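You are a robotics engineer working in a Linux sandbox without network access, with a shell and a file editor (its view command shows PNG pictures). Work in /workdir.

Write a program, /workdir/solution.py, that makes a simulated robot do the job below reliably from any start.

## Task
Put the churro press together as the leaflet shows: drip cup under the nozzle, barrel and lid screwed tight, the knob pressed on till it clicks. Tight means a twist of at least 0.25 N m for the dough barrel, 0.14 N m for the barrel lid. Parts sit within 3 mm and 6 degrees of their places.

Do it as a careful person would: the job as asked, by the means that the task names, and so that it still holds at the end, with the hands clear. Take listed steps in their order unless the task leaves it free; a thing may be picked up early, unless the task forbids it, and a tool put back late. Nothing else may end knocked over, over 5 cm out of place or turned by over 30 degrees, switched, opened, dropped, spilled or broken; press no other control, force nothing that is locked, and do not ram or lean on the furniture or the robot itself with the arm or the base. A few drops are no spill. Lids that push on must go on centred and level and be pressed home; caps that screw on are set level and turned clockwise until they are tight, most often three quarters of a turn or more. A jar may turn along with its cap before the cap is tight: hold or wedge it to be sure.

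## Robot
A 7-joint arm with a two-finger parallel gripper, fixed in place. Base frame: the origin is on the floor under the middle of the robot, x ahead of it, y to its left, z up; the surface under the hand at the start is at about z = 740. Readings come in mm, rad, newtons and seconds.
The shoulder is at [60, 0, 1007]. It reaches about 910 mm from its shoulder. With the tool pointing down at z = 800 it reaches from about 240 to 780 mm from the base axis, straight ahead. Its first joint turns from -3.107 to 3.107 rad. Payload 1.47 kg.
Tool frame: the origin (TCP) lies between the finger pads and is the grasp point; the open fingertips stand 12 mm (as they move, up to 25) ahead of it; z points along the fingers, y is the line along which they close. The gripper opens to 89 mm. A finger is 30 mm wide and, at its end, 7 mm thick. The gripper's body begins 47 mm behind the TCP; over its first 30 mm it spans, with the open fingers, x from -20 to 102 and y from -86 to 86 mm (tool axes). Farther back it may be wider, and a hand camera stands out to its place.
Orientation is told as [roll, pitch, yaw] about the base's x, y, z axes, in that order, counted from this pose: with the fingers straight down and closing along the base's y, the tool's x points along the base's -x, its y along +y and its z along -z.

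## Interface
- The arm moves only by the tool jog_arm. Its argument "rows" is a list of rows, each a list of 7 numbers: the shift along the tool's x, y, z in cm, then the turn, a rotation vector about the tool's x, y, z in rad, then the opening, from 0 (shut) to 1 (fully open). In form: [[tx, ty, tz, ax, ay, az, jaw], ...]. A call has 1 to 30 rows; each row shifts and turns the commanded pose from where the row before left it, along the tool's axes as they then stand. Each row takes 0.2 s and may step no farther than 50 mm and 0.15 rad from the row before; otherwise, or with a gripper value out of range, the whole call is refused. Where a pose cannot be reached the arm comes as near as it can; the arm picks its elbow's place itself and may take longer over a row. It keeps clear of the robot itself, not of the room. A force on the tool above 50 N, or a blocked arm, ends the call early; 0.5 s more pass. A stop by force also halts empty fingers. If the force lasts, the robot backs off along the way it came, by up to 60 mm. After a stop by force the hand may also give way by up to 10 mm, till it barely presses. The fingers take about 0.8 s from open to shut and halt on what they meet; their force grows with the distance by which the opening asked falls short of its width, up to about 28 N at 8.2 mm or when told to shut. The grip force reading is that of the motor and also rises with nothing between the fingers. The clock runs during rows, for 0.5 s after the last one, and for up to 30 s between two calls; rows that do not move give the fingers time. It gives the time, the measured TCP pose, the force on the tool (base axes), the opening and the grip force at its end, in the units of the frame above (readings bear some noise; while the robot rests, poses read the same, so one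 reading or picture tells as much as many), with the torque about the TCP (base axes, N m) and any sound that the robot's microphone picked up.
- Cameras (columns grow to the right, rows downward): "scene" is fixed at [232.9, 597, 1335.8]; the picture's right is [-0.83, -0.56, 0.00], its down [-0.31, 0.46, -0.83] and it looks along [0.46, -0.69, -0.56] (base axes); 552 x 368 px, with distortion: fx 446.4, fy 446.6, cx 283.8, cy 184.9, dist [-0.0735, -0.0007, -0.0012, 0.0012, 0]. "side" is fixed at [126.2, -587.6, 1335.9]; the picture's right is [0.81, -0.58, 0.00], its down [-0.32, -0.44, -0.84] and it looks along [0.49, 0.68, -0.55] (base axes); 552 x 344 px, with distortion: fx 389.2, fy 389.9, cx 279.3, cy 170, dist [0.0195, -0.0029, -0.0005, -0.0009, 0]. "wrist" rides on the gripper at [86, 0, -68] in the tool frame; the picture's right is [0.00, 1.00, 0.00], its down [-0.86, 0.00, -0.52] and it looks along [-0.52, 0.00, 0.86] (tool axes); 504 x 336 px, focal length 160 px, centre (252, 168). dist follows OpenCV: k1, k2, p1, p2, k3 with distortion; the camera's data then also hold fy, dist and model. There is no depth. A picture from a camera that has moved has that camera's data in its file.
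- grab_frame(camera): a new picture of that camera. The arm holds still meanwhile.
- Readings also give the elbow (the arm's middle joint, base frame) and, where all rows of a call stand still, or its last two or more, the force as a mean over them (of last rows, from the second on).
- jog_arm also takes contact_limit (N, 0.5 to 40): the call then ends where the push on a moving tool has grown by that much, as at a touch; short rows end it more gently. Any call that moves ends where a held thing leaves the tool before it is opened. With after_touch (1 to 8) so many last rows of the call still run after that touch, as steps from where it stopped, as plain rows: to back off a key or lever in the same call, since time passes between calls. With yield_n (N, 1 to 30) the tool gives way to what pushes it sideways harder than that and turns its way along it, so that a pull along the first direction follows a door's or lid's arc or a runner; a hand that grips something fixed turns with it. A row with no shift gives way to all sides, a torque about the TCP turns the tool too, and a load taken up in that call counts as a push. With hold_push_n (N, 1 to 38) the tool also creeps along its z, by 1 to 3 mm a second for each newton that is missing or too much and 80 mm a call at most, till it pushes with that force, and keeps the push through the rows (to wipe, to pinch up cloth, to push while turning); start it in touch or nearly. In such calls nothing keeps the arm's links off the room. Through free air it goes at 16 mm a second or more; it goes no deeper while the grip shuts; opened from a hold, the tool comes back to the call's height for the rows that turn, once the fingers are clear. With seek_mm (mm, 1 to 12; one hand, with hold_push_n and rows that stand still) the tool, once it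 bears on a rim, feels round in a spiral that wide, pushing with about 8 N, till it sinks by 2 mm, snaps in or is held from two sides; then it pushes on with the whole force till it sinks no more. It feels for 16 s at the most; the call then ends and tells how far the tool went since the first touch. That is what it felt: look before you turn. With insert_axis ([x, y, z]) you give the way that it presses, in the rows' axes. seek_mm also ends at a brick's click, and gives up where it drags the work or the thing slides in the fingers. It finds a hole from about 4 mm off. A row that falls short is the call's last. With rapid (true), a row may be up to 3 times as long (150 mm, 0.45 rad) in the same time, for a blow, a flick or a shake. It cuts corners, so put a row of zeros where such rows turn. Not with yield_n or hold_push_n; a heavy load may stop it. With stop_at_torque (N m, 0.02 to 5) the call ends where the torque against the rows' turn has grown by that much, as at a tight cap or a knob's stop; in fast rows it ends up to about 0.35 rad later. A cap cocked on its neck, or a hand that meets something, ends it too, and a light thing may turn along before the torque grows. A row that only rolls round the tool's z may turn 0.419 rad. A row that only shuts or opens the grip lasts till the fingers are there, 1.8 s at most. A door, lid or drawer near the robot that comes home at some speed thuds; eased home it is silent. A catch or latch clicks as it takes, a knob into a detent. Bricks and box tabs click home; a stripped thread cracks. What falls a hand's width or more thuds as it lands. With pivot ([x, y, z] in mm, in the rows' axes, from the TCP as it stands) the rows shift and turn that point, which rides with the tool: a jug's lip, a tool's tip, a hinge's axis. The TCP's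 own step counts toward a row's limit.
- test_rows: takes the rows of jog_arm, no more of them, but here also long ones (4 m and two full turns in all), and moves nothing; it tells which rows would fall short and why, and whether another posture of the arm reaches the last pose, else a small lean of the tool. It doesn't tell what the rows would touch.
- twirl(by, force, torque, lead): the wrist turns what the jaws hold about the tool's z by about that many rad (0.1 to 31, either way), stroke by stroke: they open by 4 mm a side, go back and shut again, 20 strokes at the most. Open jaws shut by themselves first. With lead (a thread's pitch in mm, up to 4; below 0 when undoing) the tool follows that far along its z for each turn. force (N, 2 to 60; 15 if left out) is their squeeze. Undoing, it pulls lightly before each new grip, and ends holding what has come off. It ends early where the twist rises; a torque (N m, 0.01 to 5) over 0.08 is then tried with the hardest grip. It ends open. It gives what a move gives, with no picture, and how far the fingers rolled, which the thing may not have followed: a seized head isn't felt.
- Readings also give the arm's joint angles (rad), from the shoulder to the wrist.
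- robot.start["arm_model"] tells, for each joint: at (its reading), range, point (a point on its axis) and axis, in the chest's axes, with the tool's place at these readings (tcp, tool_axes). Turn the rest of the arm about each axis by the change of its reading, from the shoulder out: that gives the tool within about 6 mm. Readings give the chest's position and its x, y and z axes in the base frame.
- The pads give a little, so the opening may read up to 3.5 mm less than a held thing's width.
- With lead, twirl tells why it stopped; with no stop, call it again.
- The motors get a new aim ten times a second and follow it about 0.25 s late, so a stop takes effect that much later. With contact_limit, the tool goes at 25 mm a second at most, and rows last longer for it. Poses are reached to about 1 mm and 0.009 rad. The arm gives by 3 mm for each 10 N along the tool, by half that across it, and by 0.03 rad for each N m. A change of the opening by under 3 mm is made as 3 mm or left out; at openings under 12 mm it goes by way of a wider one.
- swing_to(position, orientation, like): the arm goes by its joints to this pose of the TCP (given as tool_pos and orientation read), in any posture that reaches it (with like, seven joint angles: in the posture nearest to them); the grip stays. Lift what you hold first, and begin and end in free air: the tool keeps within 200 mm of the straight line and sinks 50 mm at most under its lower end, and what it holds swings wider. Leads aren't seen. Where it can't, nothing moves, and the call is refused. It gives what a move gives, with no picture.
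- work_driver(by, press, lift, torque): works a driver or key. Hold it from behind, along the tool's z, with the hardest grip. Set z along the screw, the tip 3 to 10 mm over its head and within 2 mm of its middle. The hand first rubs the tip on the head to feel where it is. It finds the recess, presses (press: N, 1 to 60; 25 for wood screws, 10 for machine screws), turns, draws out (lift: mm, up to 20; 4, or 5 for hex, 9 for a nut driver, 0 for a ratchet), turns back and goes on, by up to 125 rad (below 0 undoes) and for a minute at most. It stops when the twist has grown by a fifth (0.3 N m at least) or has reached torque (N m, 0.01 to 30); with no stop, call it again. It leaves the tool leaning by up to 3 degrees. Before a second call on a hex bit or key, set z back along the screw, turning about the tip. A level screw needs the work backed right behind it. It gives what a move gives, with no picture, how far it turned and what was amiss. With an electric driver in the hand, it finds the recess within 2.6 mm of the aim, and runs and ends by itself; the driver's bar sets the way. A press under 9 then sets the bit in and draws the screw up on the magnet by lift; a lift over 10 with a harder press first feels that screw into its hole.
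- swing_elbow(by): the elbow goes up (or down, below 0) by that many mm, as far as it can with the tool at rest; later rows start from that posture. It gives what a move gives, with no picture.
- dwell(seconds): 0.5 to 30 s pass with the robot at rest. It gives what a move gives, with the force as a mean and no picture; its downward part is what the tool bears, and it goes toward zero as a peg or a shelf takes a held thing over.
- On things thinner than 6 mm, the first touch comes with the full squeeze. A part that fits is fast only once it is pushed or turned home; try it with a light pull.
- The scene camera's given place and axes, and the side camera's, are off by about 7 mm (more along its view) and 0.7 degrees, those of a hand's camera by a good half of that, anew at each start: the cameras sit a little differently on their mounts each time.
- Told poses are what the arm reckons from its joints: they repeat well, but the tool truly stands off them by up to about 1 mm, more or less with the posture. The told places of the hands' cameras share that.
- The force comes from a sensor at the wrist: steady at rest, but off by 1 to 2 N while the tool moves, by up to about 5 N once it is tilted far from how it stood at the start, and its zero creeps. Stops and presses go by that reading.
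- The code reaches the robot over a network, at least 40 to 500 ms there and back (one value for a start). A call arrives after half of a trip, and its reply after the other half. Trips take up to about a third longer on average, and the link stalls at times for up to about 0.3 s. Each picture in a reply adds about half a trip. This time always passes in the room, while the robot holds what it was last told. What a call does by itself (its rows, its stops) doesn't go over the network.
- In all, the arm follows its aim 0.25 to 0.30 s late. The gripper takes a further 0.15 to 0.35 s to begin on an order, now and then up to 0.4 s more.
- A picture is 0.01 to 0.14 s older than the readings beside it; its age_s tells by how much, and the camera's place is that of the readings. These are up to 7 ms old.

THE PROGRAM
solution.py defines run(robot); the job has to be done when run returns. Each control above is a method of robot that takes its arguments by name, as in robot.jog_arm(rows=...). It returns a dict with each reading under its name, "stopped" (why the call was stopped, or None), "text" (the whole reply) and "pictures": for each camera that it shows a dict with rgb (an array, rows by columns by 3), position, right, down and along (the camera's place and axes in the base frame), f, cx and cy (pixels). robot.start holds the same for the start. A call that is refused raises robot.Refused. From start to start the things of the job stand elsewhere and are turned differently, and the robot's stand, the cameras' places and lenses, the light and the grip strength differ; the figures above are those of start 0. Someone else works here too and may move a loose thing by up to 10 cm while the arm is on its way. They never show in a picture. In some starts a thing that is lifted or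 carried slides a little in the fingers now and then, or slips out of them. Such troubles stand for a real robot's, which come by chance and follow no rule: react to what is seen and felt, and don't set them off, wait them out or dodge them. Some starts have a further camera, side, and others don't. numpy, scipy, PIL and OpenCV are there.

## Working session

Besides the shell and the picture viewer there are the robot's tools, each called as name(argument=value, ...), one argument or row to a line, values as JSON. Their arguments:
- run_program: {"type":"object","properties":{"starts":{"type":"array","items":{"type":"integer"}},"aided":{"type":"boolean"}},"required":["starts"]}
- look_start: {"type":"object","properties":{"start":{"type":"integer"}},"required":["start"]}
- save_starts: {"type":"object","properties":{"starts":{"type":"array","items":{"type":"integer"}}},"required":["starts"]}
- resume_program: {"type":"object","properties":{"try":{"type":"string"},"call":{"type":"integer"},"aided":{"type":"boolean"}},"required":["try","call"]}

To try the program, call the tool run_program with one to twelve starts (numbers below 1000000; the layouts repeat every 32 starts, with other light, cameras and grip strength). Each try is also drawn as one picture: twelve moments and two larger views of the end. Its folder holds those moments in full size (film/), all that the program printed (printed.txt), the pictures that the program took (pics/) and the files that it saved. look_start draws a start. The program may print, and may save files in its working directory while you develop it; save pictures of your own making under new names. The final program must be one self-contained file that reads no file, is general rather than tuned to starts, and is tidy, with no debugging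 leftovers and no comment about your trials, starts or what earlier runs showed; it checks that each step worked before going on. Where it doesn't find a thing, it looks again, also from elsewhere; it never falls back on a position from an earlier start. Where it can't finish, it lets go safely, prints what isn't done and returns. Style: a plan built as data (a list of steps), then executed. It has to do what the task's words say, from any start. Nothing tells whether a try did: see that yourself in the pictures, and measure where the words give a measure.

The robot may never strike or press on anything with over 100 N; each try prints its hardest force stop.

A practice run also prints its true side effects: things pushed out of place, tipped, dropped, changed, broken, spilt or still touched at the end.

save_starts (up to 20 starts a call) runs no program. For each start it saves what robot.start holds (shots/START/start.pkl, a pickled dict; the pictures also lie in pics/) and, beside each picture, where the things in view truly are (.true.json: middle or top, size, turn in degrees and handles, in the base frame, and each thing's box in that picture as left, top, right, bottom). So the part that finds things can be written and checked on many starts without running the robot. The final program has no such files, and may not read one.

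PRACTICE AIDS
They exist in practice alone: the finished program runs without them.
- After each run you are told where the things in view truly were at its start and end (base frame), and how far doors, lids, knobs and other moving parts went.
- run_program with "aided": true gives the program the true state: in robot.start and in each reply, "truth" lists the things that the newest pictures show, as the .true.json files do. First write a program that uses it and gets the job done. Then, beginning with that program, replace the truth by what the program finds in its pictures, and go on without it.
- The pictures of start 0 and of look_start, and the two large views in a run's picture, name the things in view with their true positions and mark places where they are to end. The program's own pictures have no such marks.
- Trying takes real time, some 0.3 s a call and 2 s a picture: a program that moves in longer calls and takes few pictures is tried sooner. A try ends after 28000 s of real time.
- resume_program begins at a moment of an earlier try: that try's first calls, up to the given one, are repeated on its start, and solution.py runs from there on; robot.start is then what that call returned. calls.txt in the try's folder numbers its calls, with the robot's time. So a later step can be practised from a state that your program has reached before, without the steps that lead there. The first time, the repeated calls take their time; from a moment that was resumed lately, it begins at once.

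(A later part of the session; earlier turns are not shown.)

```bash
cd /workdir; cat dev/src/5_job.py
```

```text
# ------------------------------------------------------------------ what is where

@dataclass(frozen=True)
class Part:
    """A part of the press."""
    name: str
    shape: Shape
    width: float            # where it is gripped
    hold: float             # height of the fingertips over its underside
    waist: float            # height over its underside at which it is gripped when it has fallen over
    home: float             # height of its underside over the table, in the finished press
    entry: float            # the same, where it begins to meet what it goes into or over
    guide: str = "stand"    # the thing that it is lined up with
    play: float = 2.0       # how far short of its place it may be let go
    squeeze: float = 0.0    # the opening asked for when gripping
    torque: float = 0.0     # N m, for a part that is screwed on
    fitted: Shape = None    # how it looks in the press, if some of it is hidden there


WORK_AREA = ((380, -560), (860, 560))
ALOFT = Stance(np.array([470.0, 0.0, 1150.0]), 0.0)
MOUNT_DOUBT = np.diag([2, 2, 2, 1, 1, 0.5])


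def top_of(things):
    return max(thing.skin()[:, 2].max() for thing in things)


class Scene:
    """What is known of the things on the table, and how the hand gets about among them to look."""

    def __init__(self, robot, parts):
        self.arm, self.sight = Arm(robot), Sight()
        self.stand = Thing("stand", STAND)
        self.things = {part.name: Thing(part.name, part.shape) for part in parts} | {"stand": self.stand}
        self.trays, self.leaflet = [], None
        self.background = []    # the first views of the table, with the loose things painted out
        self.doubted = set()    # the things that may have fallen and were not yet seen from close by
        self.barred = []        # the places where such a thing seemed to be, but wasn't
        self.measured = False   # whether the stand was measured from close by since it last moved
        self.mounted = []       # the things that were seen in their places on the stand
        self.placed = None      # the thing that was put there last, till it is seen in its place
        self.held = None        # the thing in the fingers...
        self.grip = None        # ...and its pose in the tool frame
        self.misread = None     # by how much the pictures show it too high

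    def known(self):
        return [thing for thing in self.things.values() if thing.pose is not None]

    def obstacles(self):
        return self.known() + self.trays + [self.leaflet] * bool(self.leaflet)

    def press(self):
        """The stand and all that is on it."""
        return [self.stand, *self.mounted] + [self.placed] * bool(self.placed)

    def loose(self):
        return [thing for thing in self.things.values() if thing not in (self.held, *self.press())]

    def floor(self, places):
        """The height of the table at some places, or of the tray's floor or the stand's plate that lies there."""
        heights = np.full(np.shape(places)[:-1], TABLE)
        for base, height in [(tray, TRAY_FLOOR) for tray in self.trays] + [(self.stand, STAND.solids[0].top)]:
            (low, high), spot = base.shape.solids[0].spans[:, :2], base.pose.local(places)[..., :2]
            heights = np.where(((spot > low) & (spot < high)).all(-1), TABLE + height, heights)
        return heights

    def gap_under(self, thing):
        """How far a thing hovers over all that could bear it; below 0 if it is sunk into something."""
        skin = thing.skin()
        gaps = [other.distance(skin).min() for other in self.obstacles() if other.name != thing.name]
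        sunk = (skin[:, 2] - self.floor(skin)).min()
        return min(*gaps, sunk if sunk > -3 else np.quantile(skin[:, 2] - self.floor(skin), 0.1))

    # ---- keeping clear

    def outline(self, opening):
        """Points all over the hand, in the tool frame."""
        return np.vstack([solid.skin() for solid in (*HAND_BODY, *fingers(opening))])

    def clearance(self, stances, opening, ignore=()):
        """For each stance, how near the arm, the hand and what it holds come to anything else."""
        points = self.outline(opening)
        if self.held:
            points = np.vstack([points, self.grip(self.held.shape.skin())])
        cloud = np.stack([np.vstack([stance.frame(points), stance.arm_line()]) for stance in stances])
        gaps = np.full(cloud.shape[:2], 100.0)
        margin = np.where(np.arange(cloud.shape[1]) < len(points), 0, ARM_RADIUS)
        for thing in self.obstacles():
            if thing is not self.held and thing not in ignore:
                skin, reach = thing.skin(), 40 + margin[:, None]
                near = ((cloud > skin.min(0) - reach) & (cloud < skin.max(0) + reach)).all(-1)
                gaps[near] = np.minimum(gaps[near], thing.distance(cloud[near]))
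        return (gaps - margin).min(1).clip(max=40)

    def first_clear(self, stances, opening):
        """The first of some stances that can be reached and leaves good room."""
        for stance in stances:
            if stance.reachable() and self.clearance([stance], opening)[0] > 12:
                return stance
        raise Setback("there is no room for the hand")

    def roomiest(self, options, opening, ignore=(), facing=0.0, least=1.0):
        """Of lists of stances, a reachable one that leaves most room, leaning little and facing outward if it can."""
        rated = []
        for stances in options:
            if all(stance.reachable() for stance in stances):
                room, first = self.clearance(stances, opening, ignore).min(), stances[0]
                awkward = 3 * abs(first.facing - azimuth(first.p) - facing) + 30 * abs(first.lean)
                rated.append((min(room, 22) - awkward - 50 * (room < least), room, stances))
        _, room, stances = max(rated, key=lambda entry: entry[0], default=(0, 0, None))
        if room < least:
            raise Setback("there is no room for the hand")
        return stances

    def routes(self, start, goal):
        """Ways from one stance to another, as lists of corners, the simplest first."""
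        safe = TABLE
        if not self.held and length((goal.p - start.p)[:2]) > 70:
            # Things may have been moved, so the empty hand keeps above all of them.
            safe = max(TABLE + PLUNGER.height, *(top_of([thing]) for thing in self.known()), TABLE) + 40
        if min(start.p[2], goal.p[2]) > safe - 5:
            yield [goal]
        lowest = max(start.p[2], goal.p[2], safe)
        heights = np.arange(lowest, max(lowest + 1, 1150), 25)
        for out, back, height, inward in product((0, 70), (0, 70), heights, (0, 80)):
            ends = [self.away_from_press(start, out), self.away_from_press(goal, back)]
            over = [end.moved((height - end.p[2]) * UP).drawn_in() for end in ends]
            middle = over[0].toward(over[1], 0.5)
            yield [ends[0], over[0], *[middle.moved(-inward * heading(azimuth(middle.p)))] * bool(inward),
                   over[1], *ends[1:] * bool(back), goal]

    def away_from_press(self, stance, by):
        if self.stand.pose is None:
            return stance
        outward = (stance.p - self.stand.pose.p) * (1, 1, 0)
        return stance.moved(by * outward / max(length(outward), 1))

    def travel(self, goal, opening=None):
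        """Goes to a stance, putting the arm's posture right first if need be."""
        self.straighten_arm()
        self.go(goal, opening)

    def straighten_arm(self):
        """Unwinds the arm, if it is wound up, with the hand high over everything."""
        if not self.arm.wound_up():
            return
        for _ in range(4):
            with suppress(Setback):
                self.go(self.arm.stance.moved((ALOFT.p[2] - self.arm.tool.p[2]) * UP).drawn_in())
            if self.arm.tool.p[2] > ALOFT.p[2] - 40:
                return self.arm.unwind(ALOFT)

    def go(self, goal, opening=None):
        """Goes to a stance by the lowest way that keeps clear of everything."""
        start = self.arm.stance
        widest = max(self.arm.opening, opening or 0)
        ends = self.clearance([start, goal], widest)
        if ends[1] < 0:
            raise Setback("there is no room for the hand")
        wanted = min(18, *ends) - 2
        room, route = -np.inf, None
        for corners in self.routes(start, goal):
            path = [stance for a, b in zip([start] + corners, corners) for stance in a.path(b, 14)]
            if min(stance.slack() for stance in path) > min(4, start.slack() - 1):
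                gap = self.clearance(path, widest).min()
                if gap > room + 1 or gap >= wanted:
                    room, route = gap, corners
                if gap >= wanted:
                    break
        if room < min(wanted, 4):
            raise Setback("there is no clear way")
        for corner in route:
            if corner is goal and opening:
                self.arm.jaw = opening
            if corner is goal or len(self.arm.stance.path(corner, 3)) > 1:
                self.arm.move(corner, 30.0 if self.held else 45.0)

    def rise(self, by):
        self.arm.move(self.arm.stance.moved(by * UP).drawn_in(), 12.0)

    # ---- looking

    def look(self):
        view = self.arm.look()
        if self.held:
            self.held.pose = view.tool @ self.grip
        return view

    def overview(self, x=570.0):
        """Three pictures that cover the table."""
        views = []
        for y in sorted((-190.0, 0.0, 190.0), reverse=self.arm.tool.p[1] > 0):
            self.travel(self.first_clear([Stance(np.array([x, y, z]), 0.0, 0.34) for z in (985, 1050)], WIDE), WIDE)
            view = self.look()
            view.earlier = next((first for first in self.background if length(first.told.p - view.told.p) < 6), None)
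            views.append(view)
        return views

    def find_trays(self, views):
        self.trays = [Thing("tray", TRAY, pose) for pose in self.sight.guesses(views, TRAY, TABLE, WORK_AREA, 2)]
        self.sight.fit(views, {tray: ON_LEVEL for tray in self.trays}, reaches=WIDE_REACHES)
        self.sight.balance(views, self.trays)

    def find(self, things, views=None):
        """Searches the whole table for things, looking again from elsewhere while any is missing.

        They are expected upright in the given views, and anyhow in new ones.
        """
        for x in (570.0, 480.0, 620.0):
            fallen, views = not views, views or self.overview(x)
            self.find_trays(views)
            for thing in things:
                thing.pose = None
            self.doubted |= set(things if fallen else ())
            things = [thing for thing in things
                      if not self.sight.search(views, thing, self.known(), WORK_AREA, fallen, self.barred)]
            if not things:
                return
            views = None
        self.barred = []

    def examine(self, thing):
        """Looks at a loose thing from three sides to tell how it lies; forgets its place if it isn't there."""
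        middle, top, views = thing.middle, top_of([thing]), []
        lowest = 55 + length((thing.skin() - middle)[:, :2]).max()
        for side in (-1.3, 0, 1.3):
            facings = azimuth(middle) + side + np.array([0, -0.6, 0.6])
            stances = [Stance(np.r_[middle[:2], top + lowest + lift] - back * heading(facing), facing).drawn_in()
                       for lift, back, facing in product((0, 60, 140, 220), (25, -25), facings)]
            self.travel(self.first_clear(stances, WIDE), WIDE)
            views.append(self.look())
        self.doubted.discard(thing)
        if not self.sight.study(views, thing, self.known(), self.gap_under):
            thing.pose, self.barred = None, self.barred + [middle]

    def refresh(self, view):
        """Checks on the loose things in a view; searches for those that are no longer where they were."""
        lost = [thing for thing in self.loose() if thing.pose is not None and self.in_plain_view(view, thing)
                and not self.sight.confirm([view], thing, self.known(), sure=LIKELY)]
        if lost:
            self.find(lost)

    def in_plain_view(self, view, thing):
        points = thing.pose(thing.shape.solids[0].face())
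        near = length(thing.pose.p - view.told.p) < 360
        return near and self.sight.visible(view, thing, points, self.known()).mean() > 0.7

    def ground(self, view, thing):
        """One picture tells height poorly, so a thing seen at about the height of its support is set right on it."""
        bottom = thing.skin()[:, 2].min()
        gap = min((self.floor(thing.middle) - bottom, TABLE + thing.shape.rest - bottom), key=abs)
        if abs(gap) < 3:
            thing.pose = Frame(thing.pose.p + gap * UP, thing.pose.R)
            self.sight.fit([view], {thing: ON_LEVEL}, self.known())

    def track_press(self, views, close=False):
        """Checks that the stand is where it was, as one body with its parts; only close views refine its pose."""
        before, solids = self.stand.pose, STAND.solids
        for thing in self.mounted:
            seat = before.inverse() @ thing.pose
            solids += tuple(Mapped(solid, seat.R, seat.p) for solid in thing.shape.solids)
        body = Thing("press", replace(STAND, solids=solids, shiny=True), before)
        others = [thing for thing in self.known() if thing not in (self.stand, *self.mounted)]
        nearby = before.p[:2] - 130, before.p[:2] + 130
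        if not (self.sight.confirm(views, body, others) or self.sight.search(views, body, others, nearby)):
            if self.sight.support(views, body, others) > 0.11 and self.measured:
                return
            self.measured = False
            raise Setback("the stand is not where it was")
        moved = length((body.pose.p - before.p)[:2]) > 9 or abs(wrap(body.pose.yaw - before.yaw)) > 0.07
        if moved or close:
            self.shift_press(Frame.upright((*body.pose.p[:2], TABLE), body.pose.yaw))
        if moved:
            self.measured = False
            raise Setback("the stand has moved")

    def shift_press(self, pose):
        change = pose @ self.stand.pose.inverse()
        for thing in self.press():
            thing.pose = change @ thing.pose


# ------------------------------------------------------------------ picking up and putting down

LEANS = (0.0, 0.12, 0.24, 0.36, 0.5)
ANY_LEAN = (-0.5, -0.25, 0.0, 0.25, 0.5, 0.7)


class Cramped(Setback):
    """A part lies where the hand can't take it as it should."""


class Handling(Scene):
    """Takes things in the fingers and lets go of them."""

    def grasps(self, part, leans):
        """The ways to take an upright part from above: for each, the stances at the grasp and over it."""
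        thing = self.things[part.name]
        facings = azimuth(thing.pose.p) + np.arange(-2.2, 2.21, 0.2)
        if part.shape.period:
            facings = thing.pose.yaw + PI * np.arange(-2, 3)
        elif part.shape is RING and abs(thing.pose.p[2] - TABLE - RING.rest) < 4:
< truncated lines 306-671 >
...fitted or part.shape, thing
        for side, sure in ((0, SURE), (1.2, SURE), (-1.2, LIKELY)):
            thing.pose = Frame.upright(self.seat(part), yaw)
            views.append(self.overlook(part, side))
            thing.pose = Frame.upright(self.seat(part), yaw)
            seen = self.sight.confirm(views, thing, self.known(), freedom, shifts if side else shifts[:1], sure)
            if seen and self.sits(part, part.home):
                top = thing.pose(part.shape.height * UP)
                thing.pose = Frame.upright(np.r_[top[:2], TABLE + part.home], thing.pose.yaw)
                self.sight.fit(views, {thing: ON_LEVEL}, self.known())
                return True
        if not seen:
            thing.shape, thing.pose, self.placed = part.shape, None, None
        return False

    def sits(self, part, height):
        """Whether the part was last seen straight on the press's axis, at a height."""
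        pose = self.things[part.name].pose
        miss = pose.p - self.seat(part, height)
        askew = abs(wrap(pose.yaw - self.stand.pose.yaw - PI / 2, PI)) if part.shape.period else 0
        return length(miss[:2]) < 4 and -4.5 < miss[2] < 2.8 and max(pose.tilt, askew) < 0.08

    def check(self, part):
        if not self.inspect(part):
            raise Setback(f"the {part.name} is not in its place")
        self.mounted, self.placed = self.mounted + [self.placed], None

    def take_off(self, part):
        """Treats a part that sits amiss on the press as a loose one, to be picked up again."""
        self.things[part.name].shape, self.placed = part.shape, None

    def recover(self, part):
        """After a setback: gets the hand clear and finds out where the stand and the part are now."""
        thing = self.things[part.name] if part else None
        dropped = self.held and not self.still_held(part)
        if dropped:
            self.held = None
        if not self.held:
            self.arm.grip(self.arm.opening + 14)
        self.straighten_arm()
        self.rise(30)
        if self.stand.pose is None:
            return
        near = dropped and length((thing.pose.p - self.stand.pose.p)[:2]) < 130
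        if dropped:
            thing.pose = None
        self.measure_stand()
        if near or self.placed:
            self.inspect(part)
        if self.held and not (self.measure_grip(self.look()) and self.carrying(self.seat(part), 0.0).lean ** 2 < 0.4):
            self.put_down(self.arm.stance.lean)

    # ---- the cup

    def cup_way(self, part, side, leans):
        """Stances to set the cup down on the plate, then to push it in; side 1 has the camera toward the collar."""
        stand = self.stand.pose
        facing = azimuth(stand.p) + wrap(stand.yaw + PI * (side > 0) - azimuth(stand.p))
        tips = stand((60, 0, part.home + part.hold + 15 * leans[0]))
        way = [Stance.putting((0, 0, fingertip(part.width)), tips, facing, leans[0])]
        for away, lean in zip((95, 58, 25.5), leans[1:]):
            way.append(Stance.putting((15 * side, 0, fingertip(20)), stand((away, 0, part.home + 12)), facing, lean))
        return way

    def cup_style(self, part):
        """The one of CUP_STYLES that leaves the hand most room; None if none will do."""
        cup, rated = self.things[part.name], []
        for style in CUP_STYLES:
            way = self.cup_way(part, *style)
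            if all(stance.reachable() for stance in way):
                tight = min(*self.clearance(way[:1], part.width + 12, [cup]), *self.clearance(way[1:], 20, [cup]))
                room = self.clearance(way, part.width + 12, [self.stand, cup]).min()
                if tight > 2.5 and room > 7:
                    rated.append((tight + min(room, 20), style))
        return max(rated, default=(0, None))[1]

    def workable(self, part):
        """Whether the arm gets at the top of the press and at the cup's way in."""
        top = self.stand.pose.p + 295 * UP
        return Stance(top, azimuth(top)).reachable() and self.cup_style(part) is not None

    def shortest_slide(self, part):
        """The least shift of the stand, clear of other things, after which it is workable."""
        stand, origin = self.stand, self.stand.pose
        obstacles = [thing for thing in self.obstacles() if thing is not stand]
        skin = origin(STAND.skin())
        gap = min(8, *(thing.distance(skin).min() for thing in obstacles)) - 1
        try:
            for way, angle in product(np.arange(15, 200, 5), sorted(np.arange(-7, 9) * PI / 8, key=abs)):
                shift = -way * heading(azimuth(origin.p) + angle)
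                swept = skin + np.linspace(0, 1, 6)[:, None, None] * shift
                stand.pose = Frame(origin.p + shift * (1 - 6 / way), origin.R)
                if min(thing.distance(swept).min() for thing in obstacles) >= gap and self.workable(part):
                    return shift
            raise Setback("there is no place for the stand within reach")
        finally:
            stand.pose = origin

    def make_room(self, part):
        """Slides the stand by its collar, as little as will do, if the arm can't do the work where it stands."""
        if self.workable(part):
            return
        if self.held:
            self.put_down(self.arm.stance.lean)
        shift, origin = self.shortest_slide(part), self.stand.pose
        grasps = [Stance(origin(88 * UP), origin.yaw + PI / 2 + PI * turns) for turns in range(-2, 2)]
        grasp, hover = self.roomiest([[grasp, grasp.moved(35 * UP)] for grasp in grasps], WIDE, [self.stand])
        self.travel(hover, WIDE)
        self.track_press([self.look()])
        self.measured = False
        if self.arm.feel(grasp.p - self.arm.tool.p, 4.0, 5.0):
            raise Setback("the fingers met something over the collar")
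        self.arm.grip(0)
        if abs(self.arm.opening - 2 * STAND.solids[1].radius) > 3:
            raise Setback("the fingers did not close on the collar")
        self.arm.move(self.arm.stance.moved(shift + 1.5 * UP), 3.0)
        self.arm.grip(WIDE)
        self.shift_press(Frame(origin.p + shift, origin.R))
        self.rise(45)
        self.measure_stand()
        if not self.workable(part):
            raise Setback("the stand is still out of reach")

    def set_on_plate(self, part, way):
        """Fetches the cup and sets it down in front of the rails."""
        self.take_off(part)
        if not self.held:
            self.pick(part, [way[0].lean])
        for height in (STAND.height + 10, part.home + 22):
            self.travel(self.carrying(self.stand.pose((74, 0, height)), way[0].facing))
            self.look_at_work()
        self.arm.move(self.carrying(self.stand.pose((60, 0, part.home + 5)), way[0].facing), 8.0)
        self.arm.feel(-5.5 * UP, 1.2)
        self.release(part, 12)
        self.arm.move(way[1], 8.0)

    def push_cup(self, way, beyond):
        """Pushes the cup along the rails with the fingertips, so far beyond the end of its way."""
        front, tips = self.stand.pose.R[:, 0], (0, 0, fingertip(20))
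        self.arm.grip(20)
        self.travel(way[1])
        try:
            self.arm.move(way[2], 5.0)
            self.arm.move(way[2].toward(way[3], 0.7), 4.0)
            self.arm.settle(way[3].moved(6 * front), tips)
            self.arm.feel(way[3].frame(tips) - beyond * front - self.arm.tool(tips), 1.0, 3.0)
        finally:
            self.arm.move(way[2], 10.0)

    def slide_in(self, part):
        """Slides the cup under the collar; it can't be pulled back from there, so it is eased up to its place."""
        self.make_room(part)
        cup, way, beyond = self.things[part.name], self.cup_way(part, *self.cup_style(part)), 0.8
        if not (self.placed and abs(self.stand.pose.local(cup.pose.p)[1]) < 6):
            self.set_on_plate(part, way)
        for _ in range(3):
            self.push_cup(way, beyond)
            self.inspect(part)
            short = self.stand.pose.local(cup.pose.p)[0] if self.placed else 0
            if short < 1.6:
                break
            beyond += min(short - 0.7, 2.5)
        self.check(part)

    # ---- the parts on the press's axis

    def drop_in(self, part):
        """Lets a flat part go in the mouth of the collar, with the fingertips just over the rim."""
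        if not self.placed:
            self.present(part)
            tips = self.arm.tool((0, 0, fingertip(self.arm.opening)))[2] - 15 * abs(self.arm.stance.lean)
            self.arm.feel((COLLAR_TOP + 0.7 - tips) * UP, 1.2)
            self.release(part, part.width + 9 - self.arm.opening)
            self.rise(20)
        elif not self.sits(part, part.home):
            self.coax(part)
        self.check(part)

    def coax(self, part):
        """Nudges a flat part that hangs on the collar's rim into the mouth, then taps it down."""
        axis, off = self.seat(part, 0), (self.placed.pose.p - self.seat(part)) * (1, 1, 0)
        facing = azimuth(axis) + wrap(np.arctan2(off[1], off[0]) + PI / 2 - azimuth(axis), PI)
        over = Stance.putting((0, 0, fingertip(18)), axis + (STAND.height + 30) * UP, facing)
        self.arm.grip(18)
        if length(off) > 3:
            outward = off / length(off)
            self.travel(over.moved((length(off) + 50) * outward))
            self.arm.feel(-29 * UP, 2.0)
            self.arm.feel(-(length(off) + 9) * outward, 1.5)
            self.rise(29)
        for quarter in (0, -np.sign(facing - azimuth(axis)) * PI / 2):
            self.travel(replace(over, facing=facing + quarter))
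            self.arm.feel((part.home + part.shape.height - STAND.height - 30) * UP, 2.0, 3.0)
            self.arm.move(replace(over, facing=facing + quarter), 10.0)

    def lower_in(self, part):
        """Lowers a part all the way to its place and lets go."""
        if not (self.placed and self.sits(part, part.home)):
            self.take_off(part)
            self.present(part)
            self.insert(part, part.home)
            self.release(part, 18)
            self.rise_clear()
        self.check(part)

    def screw_on(self, part):
        """Sets a part level on its thread and turns it till it is tight."""
        if not (self.placed and any(self.sits(part, part.home + up) for up in np.linspace(0, THREAD_DEPTH, 3))):
            self.take_off(part)
            self.present(part)
            self.insert(part, part.home + THREAD_DEPTH)
            self.release(part, 12)
            tips = self.seat(part, self.placed.pose.p[2] - TABLE + max(part.hold, 8))
            level = Stance.putting((0, 0, fingertip(part.width)), tips, self.arm.stance.facing)
        else:
            tips = self.seat(part, self.placed.pose.p[2] - TABLE + max(part.hold, 8))
            level = Stance.putting((0, 0, fingertip(part.width)), tips, azimuth(tips))
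            self.travel(level.moved(55 * UP).drawn_in(), part.width + 14)
        self.arm.move(level, 5.0)
        self.arm.settle(level)
        tight = self.arm.tighten(part.torque, THREAD_PITCH)
        self.rise_clear()
        if not tight:
            raise Setback(f"the {part.name} did not come tight")
        self.check(part)

    def snap_on(self, part):
        """Sets the knob on the rod and presses it with the shut fingers till it clicks."""
        if not (self.placed and self.sits(part, part.home + 1)):
            self.take_off(part)
            self.present(part)
            self.arm.clicked = False
            self.insert(part, part.home + 2)
            self.release(part, 16)
            self.rise_clear()
        if not self.arm.clicked:
            top = self.seat(part, part.home + 2 + part.shape.height)
            stance = Stance.putting((0, 0, fingertip(0)), top + 6 * UP, azimuth(top))
            self.arm.grip(0)
            self.travel(stance)
            self.arm.settle(stance)
            if self.arm.feel(-13 * UP, 1.2) and self.arm.tool.p[2] < stance.p[2] - 2.5:
                self.arm.press_till_click(48)
            self.arm.move(stance.moved(6 * UP), 6.0)
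        if not self.arm.clicked:
            raise Setback(f"the {part.name} did not click")
        self.check(part)

    def withdraw(self):
        """Puts down what the hand still holds and takes it well away from the press."""
        if self.held:
            self.put_down(self.arm.stance.lean)
        self.travel(Stance(np.array([480.0, 0.0, 1060.0]), 0.0), WIDE)


# ------------------------------------------------------------------ the plan

@dataclass(frozen=True)
class Step:
    what: str
    skill: object
    part: Part = None


TRIES = 6
PLAN = [
    Step("find the parts", Job.survey),
    Step("measure the stand", Job.measure_stand),
    Step("slide the drip cup under the collar", Job.slide_in,
         Part("drip cup", CUP, width=56, hold=2.5, waist=11, home=14, entry=14, fitted=SHADED_CUP)),
    Step("put the star nozzle into the collar", Job.drop_in,
         Part("star nozzle", NOZZLE, width=49, hold=8, waist=15, home=60, entry=94)),
    Step("lay the sealing ring on the nozzle", Job.drop_in,
         Part("sealing ring", RING, width=49, hold=-0.7, waist=3, home=78, entry=94, squeeze=37.5, fitted=SUNK_RING)),
    Step("screw the dough barrel tight", Job.screw_on,
         Part("dough barrel", BARREL, width=49, hold=78, waist=55, home=84, entry=94, torque=0.35)),
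    Step("put the plunger into the barrel", Job.lower_in,
         Part("plunger", PLUNGER, width=10, hold=118, waist=62, home=84, entry=194, guide="dough barrel", play=9,
              fitted=ROD)),
    Step("screw the barrel lid tight", Job.screw_on,
         Part("barrel lid", LID, width=58, hold=2.5, waist=9.5, home=183.5, entry=250, guide="dough barrel",
              torque=0.2)),
    Step("put the cross handle on the rod", Job.lower_in,
         Part("cross handle", HANDLE, width=22, hold=2.5, waist=9, home=224, entry=250, guide="barrel lid", play=8)),
    Step("press the top knob on till it clicks", Job.snap_on,
         Part("top knob", KNOB, width=26, hold=3, waist=15, home=242, entry=250, guide="cross handle")),
]


def carry_out(job, step, troubles):
    """Does a step, sorting things out and beginning it again after a setback; True once it has worked."""
    for attempt in range(TRIES):
        try:
            if attempt:
                job.recover(step.part)
            step.skill(job, *[step.part] * bool(step.part))
            return True
        except troubles as trouble:
            print(f"While trying to {step.what}: {trouble}")
    return False


def run(robot):
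    job, troubles = Job(robot, [step.part for step in PLAN if step.part]), (Setback, robot.Refused)
    for number, step in enumerate(PLAN):
        if not carry_out(job, step, troubles):
            print("Not done: " + "; ".join(left.what for left in PLAN[number:]))
            break
    try:
        job.withdraw()
    except troubles as trouble:
        print(f"While taking the hand away: {trouble}")
```

```bash
cd /workdir; sed -n 296,680p dev/src/5_job.py
```

```text
class Handling(Scene):
    """Takes things in the fingers and lets go of them."""

    def grasps(self, part, leans):
        """The ways to take an upright part from above: for each, the stances at the grasp and over it."""
        thing = self.things[part.name]
        facings = azimuth(thing.pose.p) + np.arange(-2.2, 2.21, 0.2)
        if part.shape.period:
            facings = thing.pose.yaw + PI * np.arange(-2, 3)
        elif part.shape is RING and abs(thing.pose.p[2] - TABLE - RING.rest) < 4:
            # It lies on two blocks that run across its tray; the fingertips pass outside them.
            tray = min(self.trays, key=lambda tray: length(tray.pose.p - thing.pose.p))
            facings = tray.pose.yaw + PI / 2 + PI * np.arange(-2, 2)
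        for facing, lean in product(facings, leans):
            tips = thing.pose.p + (part.hold + 15 * np.sin(abs(lean))) * UP
            grasp = Stance.putting((0, 0, fingertip(part.squeeze or part.width)), tips, facing, lean)
            yield [grasp, grasp.moved((part.shape.height - part.hold + 14) * UP)]

    def best_grasp(self, part, grasps):
        """The roomiest of some ways to take a part, and its opening, which is narrow if room is scarce."""
        for spare, least in ((22 if part.width < 50 else 14, 4), (9, 2)):
            with suppress(Setback):
                opening = part.width + spare
                return *self.roomiest(grasps(), opening, [self.things[part.name]], least=least), opening
        raise Cramped(f"there is no room to take the {part.name}")

    def take(self, part, grasps):
        """Goes to a part and grips it by the best of the ways that grasps() gives, unless it isn't seen there."""
        thing = self.things[part.name]
        for _ in range(3):
            grasp, hover, opening = self.best_grasp(part, grasps)
            if self.arm.tool.p[2] > 900 or length(self.arm.tool.p - hover.p) > 60:
                above = replace(hover, lean=min(abs(hover.lean), 0.3))
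                self.travel(self.first_clear([above.moved(max(0, height - hover.p[2]) * UP).drawn_in()
                                              for height in (945, 1050, 1120)], opening), opening)
                self.refresh(self.look())
                if thing.pose is None or thing in self.doubted:
                    return
                grasp, hover, opening = self.best_grasp(part, grasps)
            self.travel(hover, opening)
            before, view = thing.pose, self.look()
            if not self.sight.confirm([view], thing, self.known()):
                self.rise(70)
            elif length(thing.pose.p - before.p) < 6:
                self.ground(view, thing)
                change = thing.pose @ before.inverse()
                return self.clasp(part, Stance(change(grasp.p), grasp.facing + change.yaw, grasp.lean))
        self.doubted.add(thing)

    def clasp(self, part, grasp):
        """Goes down round a part, grips it and lifts it a little."""
        thing = self.things[part.name]
        self.arm.settle(grasp.moved((self.arm.tool.p[2] - grasp.p[2]) * UP))
        if self.arm.feel((grasp.p[2] - self.arm.tool.p[2]) * UP, 4.0, 5.0) and self.arm.tool.p[2] > grasp.p[2] + 3:
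            raise Setback(f"the fingers met something over the {part.name}")
        self.arm.settle(grasp)
        self.arm.grip(part.squeeze)
        if not part.squeeze and not self.spans(part):
            raise Setback(f"the fingers did not close on the {part.name}")
        if not part.shape.period and thing.pose.tilt < 0.1:
            thing.pose = Frame.upright(thing.pose.p, grasp.facing)
        self.held, grip = thing, self.arm.tool.inverse() @ thing.pose
        self.grip = Frame(grip.p - grip(part.waist * UP) * (0, 1, 0), grip.R)
        self.misread = None
        self.rise(25)
        if not self.still_held(part):
            raise Setback(f"the {part.name} did not come up with the hand")
        if length(self.grip.p - grip.p) > 8:
            self.arm.feel(-25 * UP, 2.0, 3.0)
            self.let_go(20)
            raise Setback(f"the {part.name} slid in the fingers")

    def pick(self, part, leans=LEANS):
        """Takes a part upright in the fingers, wherever it is and however it lies."""
        thing = self.things[part.name]
        for _ in range(12):
            if thing.pose is None:
                self.find([thing])
            if thing.pose is None:
                raise Setback(f"the {part.name} is not found")
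            if thing in self.doubted:
                self.examine(thing)
            elif thing.pose.tilt > 0.12:
                self.turn_up(part)
            else:
                thing.pose = Frame.upright(thing.middle - part.shape.height / 2 * UP, thing.pose.yaw)
                try:
                    self.take(part, lambda: self.grasps(part, leans))
                except Cramped:
                    self.bring_out(part)
                if self.held:
                    return
        raise Setback(f"the {part.name} can't be taken upright")

    def bring_out(self, part):
        """Moves a part from a cramped place to a free spot, taking it at any lean, by its very top or near an end."""
        shifts = [0 * UP, max(0, part.shape.height - 8 - part.hold) * UP]
        if part.shape.period:
            shifts += [way * self.things[part.name].pose.R[:, 0] for way in (-42, 42)]
        self.take(part, lambda: [[stance.moved(shift) for stance in stances]
                                 for stances, shift in product(self.grasps(part, ANY_LEAN), shifts)])
        if self.held:
            self.put_down(self.arm.stance.lean)

    def spans(self, part):
        """Whether the shut fingers stand as far apart as the part is wide."""
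        return -5 < self.arm.opening - part.width < 3

    def still_held(self, part):
        """Whether the fingers have the part: by their opening, or by a picture if they squash it."""
        seen = self.measure_grip(self.look())
        return seen if part.squeeze else self.spans(part)

    def measure_grip(self, view):
        """Finds how the held thing lies between the pads, where it may have slid or swung; False if it isn't seen."""
        x, y, z = view.tool.R.T
        pads = view.tool((0, 0, fingertip(self.arm.opening) - 5))
        nothing = np.zeros(3)
        swing = np.r_[np.cross(y, self.held.pose.p - pads) / 100, y]
        steady = np.array([np.r_[3 * np.cross(UP, y), nothing], np.r_[0.3 * y, nothing], np.zeros(6),
                           np.r_[nothing, 0.1 * x], 3 * swing, np.r_[nothing, 0.3 * z]])
        sliding = steady + np.diag([0, 0, 2, 0, 0, 0])
        seen = replace(self.held)
        if seen.shape.faint:
            sliding[0] = 0
        if seen.shape is RING:
            narrowing = np.diag([1, (self.arm.opening - 1.5) / (2 * RING.solids[0].radius), 1])
            seen.shape = replace(RING, solids=(Mapped(RING.solids[0], narrowing),))
        others = [thing for thing in self.known() if thing is not self.held]
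        slides = (0, 3, 6, 10, 14, 19, 25, 31) if seen.shape.height > 50 else (0, 3, 6, 10, 14)
        shifts = [-slid * UP for slid in slides] + [ahead * np.cross(UP, y) for ahead in (-5, 5)]
        if not self.sight.confirm([view], seen, others, sliding, shifts):
            return False
        # One picture tells a change of height better than the height itself, which is known from the pick.
        higher = seen.pose.p[2] - self.held.pose.p[2]
        if self.misread is None:
            self.misread = higher if higher > -1.8 and not seen.shape.faint else 0.0
        slid = self.misread - higher if self.misread - higher > (2.0 if seen.shape.faint else 1.1) else 0.0
        seen.pose = Frame(seen.pose.p - (higher + slid) * UP, seen.pose.R)
        self.sight.fit([view], {seen: steady}, others)
        self.held.pose, self.grip = seen.pose, view.tool.inverse() @ seen.pose
        return True

    def carrying(self, place, facing):
        """The stance that holds the thing upright with its underside at a place."""
        axis = self.grip.R[:, 2]
        return Stance.putting(self.grip.p, place, facing, np.arctan2(axis[0], -axis[2]))

    def underside(self):
        """Height over the table of the held thing."""
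        return self.arm.tool(self.grip.p)[2] - TABLE

    def let_go(self, by=12.0):
        self.held.pose, self.held = self.arm.tool @ self.grip, None
        self.arm.grip(self.arm.opening + by)

    def put_down(self, lean):
        """Sets the held thing on a free spot of the table, with the hand at a lean."""
        skin = self.grip(self.held.shape.skin())
        others = [thing for thing in self.obstacles() if thing is not self.held]
        spots = [np.array([x, y, TABLE]) for x in (470.0, 430.0) for y in np.arange(-300, 301, 100)]
        spots = sorted((spot for spot in spots if min(thing.distance(spot) for thing in others) > 55),
                       key=lambda spot: length(spot - self.arm.tool.p))
        options = []
        for spot, side in product(spots[:4], (0, -1.2, 1.2, -2, 2)):
            stance = Stance.putting(skin.mean(0), spot, azimuth(spot) + side, lean)
            stance = stance.moved((TABLE + 4 - stance.frame(skin)[:, 2].min()) * UP)
            options.append([stance, stance.moved(60 * UP)])
        low, high = self.roomiest(options, self.arm.opening + 16)
        self.rise(length(skin).max() - 20)
        self.travel(high.moved(max(0, self.arm.tool.p[2] - high.p[2]) * UP))
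        self.arm.move(high, 20.0)
        self.measure_grip(self.look())
        bottom = self.held.skin()[:, 2].min()
        self.arm.move(self.arm.stance.moved((TABLE + 6 - bottom) * UP), 10.0)
        self.arm.feel(-10 * UP, 1.2, 3.0)
        thing = self.held
        self.doubted.add(thing)
        self.let_go(16)
        self.rise(top_of([thing]) - self.arm.tool.p[2] + 60)

    def righting(self, part):
        """The level axes about which the fallen part can be turned toward upright, and by how much at one go."""
        pose = self.things[part.name].pose
        hinge = np.cross(pose.R[:, 2], UP)
        if length(hinge) < 0.2 and pose.tilt > PI / 2:
            return [heading(azimuth(pose.p) + angle) for angle in np.arange(0, PI, 0.4)], PI / 2
        if part.shape.period and abs(hinge @ pose.R[:, 0]) > 0.7 * length(hinge):
            # The fingers don't open as wide as the handle is long, so from its side it goes by way of its end.
            return [pose.R[:, 2]], PI / 2
        return [hinge], pose.tilt if pose.tilt < 2 else pose.tilt - PI / 2

    def tipping_grasps(self, part, share):
        """The ways to take a fallen part such that the hand stays off the table, also after a share of its turn."""
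        thing, hand = self.things[part.name], self.outline(part.width + 22)
        hinges, angle = self.righting(part)
        waist, skin = thing.pose(part.waist * UP), thing.skin()
        for depth in (12, 8, 4, 1, -4):
            options = []
            for hinge, turns, lean in product(hinges, range(-2, 3), np.arange(-1.2, 1.21, 0.08)):
                facing = np.arctan2(hinge[1], hinge[0]) + PI / 2 + PI * turns
                grasp = Stance.putting((0, 0, fingertip(part.width) - depth), waist, facing, lean)
                after = replace(grasp, lean=lean + share * angle * (-1) ** turns)
                lowest = min(grasp.frame(hand)[:, 2].min() - self.floor(waist),
                             after.frame(hand)[:, 2].min() - after.frame(grasp.frame.local(skin))[:, 2].min())
                stances = [grasp, grasp.moved((skin[:, 2].max() - waist[2] + depth + 22) * UP)]
                if (lowest > 1 and abs(after.lean) < 1.4 and all(stance.reachable() for stance in stances)
                        and thing.distance(grasp.frame(hand)).min() > 4
                        and self.clearance(stances, part.width + 22, [thing]).min() > 2):
                    options.append(stances)
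            if options:
                return options
        return []

    def turn_up(self, part):
        """Sets a fallen part on a free spot, turned toward upright by up to a quarter turn if there is room to."""
        share = 1 if self.tipping_grasps(part, 1) else 0
        self.take(part, lambda: self.tipping_grasps(part, share))
        if self.held:
            hinges, angle = self.righting(part)
            lean = self.arm.stance.lean
            sense = np.sign(hinges[0] @ self.arm.tool.R[:, 1] if len(hinges) == 1 else 0.3 - lean)
            self.put_down(lean + share * sense * angle)


# ------------------------------------------------------------------ the steps of the work

COLLAR_TOP = TABLE + STAND.height
THREAD_PITCH, THREAD_DEPTH = 3.0, 6.0
STRAIGHT = 0.04     # the most that a part may be tilted on its way in
# The hand has to lean to get under the collar: the side of the camera, and the leans along the cup's way.
CUP_STYLES = ((1, (0.3, 0.3, 0.3, 0.3)), (-1, (0.0, 0.15, -0.05, -0.27)), (-1, (0.0, 0.15, -0.05, -0.22)))


class Job(Handling):
    """The skills that the plan calls on. Each can be begun again after a setback."""

    def survey(self):
        """Finds everything, and on the way the true place of the camera on the hand."""
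        self.arm.unwind(Stance(np.array([520.0, 0.0, 1020.0]), 0.0))
        views = self.overview()
        self.sight.find_mount(views)
        foot = self.sight.guesses(views, LEAFLET_FOOT, TABLE, ((650, -300), (950, 300)), 1)[0]
        self.leaflet = Thing("leaflet", LEAFLET, foot @ Frame(np.zeros(3), turn((0, LEAFLET_LEAN, 0))))
        self.find([self.stand, *sorted(self.loose(), key=lambda thing: -thing.shape.solids[0].skin().max())], views)
        if self.stand.pose is None:
            raise Setback("the stand is not found")
        self.sight.fit(views, {thing: RESTING for thing in self.known()}, mount=MOUNT_DOUBT)
        self.find_trays(views)
        for view in views:
            self.sight.blot(view, [thing for thing in self.known() if thing is not self.stand])
        self.background = views

    def measure_stand(self):
        """Measures the stand from three sides, which also places the camera more exactly."""
        if self.measured:
            return
        top, views = np.r_[self.stand.pose.p[:2], top_of(self.press())], []
        for facing in azimuth(top) + np.array([-1.5, 0, 1.5]):
            over = Stance(top + 25 * heading(facing), facing)
            options = [[over.moved(lift * UP).drawn_in()] for lift in (52, 75, 100, 180)]
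            self.travel(self.roomiest(options, self.arm.opening)[0])
            views.append(self.look())
            self.track_press(views[-1:], close=True)
        self.track_press(views, close=True)
        if len(self.press()) == 1:
            self.sight.fit(views, {self.stand: ON_LEVEL}, self.known(), mount=MOUNT_DOUBT)
        self.measured = True

    # ---- lining up and checking

    def seat(self, part, height=None):
        """The place on the press's axis, as the part's guide shows it, at a height over the table."""
        return np.r_[self.things[part.guide].pose.p[:2], TABLE + (part.home if height is None else height)]

    def look_at_work(self):
        """Takes a picture and checks on the press in it, and on the thing in the fingers."""
        view = self.look()
        if not self.measure_grip(view):
            raise Setback(f"the {self.held.name} is not in the fingers as it should be")
        self.track_press([view])

    def present(self, part):
        """Fetches a part and lines it up just over its entry."""
        if self.held is None:
            tips = self.seat(part, part.entry + part.hold + 12)
            self.pick(part, [lean for lean in LEANS if Stance.putting(
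                (0, 0, fingertip(part.width)), tips + 15 * lean * UP, azimuth(tips), lean).reachable()])
        facings = azimuth(self.stand.pose.p) + np.arange(-2, 2.1, 0.5)
        if part.shape.period:
            facings = self.stand.pose.yaw + PI / 2 + PI * np.arange(-2, 2)
        hover = self.roomiest([[self.carrying(self.seat(part, part.entry + 7), facing)] for facing in facings],
                              self.arm.opening, self.press())[0]
        aside = 18 * UP - 22 * heading(hover.facing) + 30 * heading(hover.facing + PI / 2) * bool(part.shape.period)
        self.travel(hover.moved(aside).drawn_in())
        self.look_at_work()
        if part.shape.faint:
            self.gauge(part, hover.facing)
        self.arm.move(self.carrying(self.seat(part, part.entry + 7), hover.facing), 10.0)
        self.line_up(part, part.entry + 3)

    def gauge(self, part, facing):
        """Feels how far down the held part reaches, by touching the end of the rod beside its hole."""
        self.arm.move(self.carrying(self.seat(part, part.entry + 10) + 7 * heading(facing + PI / 2), facing), 8.0)
        if self.arm.feel(-16 * UP, 1.2, 2.5):
            pose = self.arm.tool @ self.grip
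            line = pose(part.shape.height / 2 * UP) - (self.arm.tool @ self.arm.rigs[-1] @ self.sight.mount).p
            felt = pose.p + line / line[2] * (part.entry - self.underside())
            self.grip = self.arm.tool.inverse() @ Frame(felt, pose.R)
        self.rise(7)

    def line_up(self, part, height):
        """Puts the held part upright on the press's axis, at a height."""
        self.measure_grip(self.look())
        facing = self.arm.stance.facing
        if part.shape.period:
            facing += wrap(self.stand.pose.yaw + PI / 2 - self.held.pose.yaw, PI)
        self.arm.settle(self.carrying(self.seat(part, height), facing), self.grip.p, 0.6)

    def lower(self, part, height):
        """Lowers the held part till it rests on something; True if it stands straight at about the given height."""
        for level, pace in ((part.entry - 6, 1.2), (height + 5, 4.0), (height - 3, 1.2)):
            level = max(level, height - 3)
            if self.underside() > level + 0.5 and self.arm.feel((level - self.underside()) * UP, pace):
                break
        if part.torque and self.underside() < height + 2.5:
            self.arm.press(6)
        if part.torque or self.underside() > height + part.play:
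            self.measure_grip(self.look())
        return self.underside() < height + part.play and self.held.pose.tilt < STRAIGHT * part.play / 2

    def insert(self, part, height):
        """Lowers the held part to a height, feeling for the way in where it catches."""
        for spiral in (3, 5, 7, 7):
            if self.lower(part, height):
                return
            if self.held.pose.tilt < STRAIGHT:
                self.arm.press(8, seek_mm=spiral)
                if self.lower(part, height):
                    return
            self.rise(7)
            self.line_up(part, self.underside())
        raise Setback(f"the {part.name} does not go in")

    def release(self, part, by):
        """Leaves the held part on the press."""
        self.placed = self.held
        self.let_go(by)
        self.placed.shape = part.fitted or part.shape

    def rise_clear(self):
        """Goes up till the fingertips are over the press."""
        self.rise(max(5, top_of(self.press()) + 8 - self.arm.tool((0, 0, fingertip(self.arm.opening)))[2]))

    def overlook(self, part, side):
        """A view of a part's place in the press: from above, or for the cup from in front or behind."""
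        top = np.r_[self.stand.pose.p[:2], top_of(self.press()) + 42]
        spots, facings = ((-35, 0), (-35, 30)), azimuth(top) + side + np.arange(-1, 1.1, 0.5)
        if part.shape is CUP:
            spots = (78 - 20 * abs(side), -45 + 25 * abs(side)), (40, 0)
            facings = self.stand.pose.yaw + PI * np.arange(-2, 3)
        options = [[Stance(top + lift * UP + ahead * heading(facing), facing).drawn_in()]
                   for facing, (ahead, lift) in product(facings, spots)]
        self.travel(self.roomiest(options, WIDE, facing=side)[0], WIDE)
        view = self.look()
        self.track_press([view], close=part.shape is not CUP and not side)
        return view

    def inspect(self, part):
        """Looks for a part on the press, from further sides unless it is seen in its place; True if it is there."""
        thing, views = self.things[part.name], []
        yaw = thing.pose.yaw if thing.pose and not part.shape.period else self.stand.pose.yaw + PI / 2
        freedom, shifts = np.diag([2, 2, 3, 3, 3, 3]), [up * UP for up in np.arange(0, part.entry - part.home + 6, 6)]
        if part.shape is CUP:
            freedom, shifts = ON_LEVEL, [way * self.stand.pose.R[:, 0] for way in range(0, 70, 8)]
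        thing.shape, self.placed = part.fitted or part.shape, thing
        for side, sure in ((0, SURE), (1.2, SURE), (-1.2, LIKELY)):
            thing.pose = Frame.upright(self.seat(part), yaw)
            views.append(self.overlook(part, side))
            thing.pose = Frame.upright(self.seat(part), yaw)
            seen = self.sight.confirm(views, thing, self.known(), freedom, shifts if side else shifts[:1], sure)
            if seen and self.sits(part, part.home):
                top = thing.pose(part.shape.height * UP)
                thing.pose = Frame.upright(np.r_[top[:2], TABLE + part.home], thing.pose.yaw)
                self.sight.fit(views, {thing: ON_LEVEL}, self.known())
```

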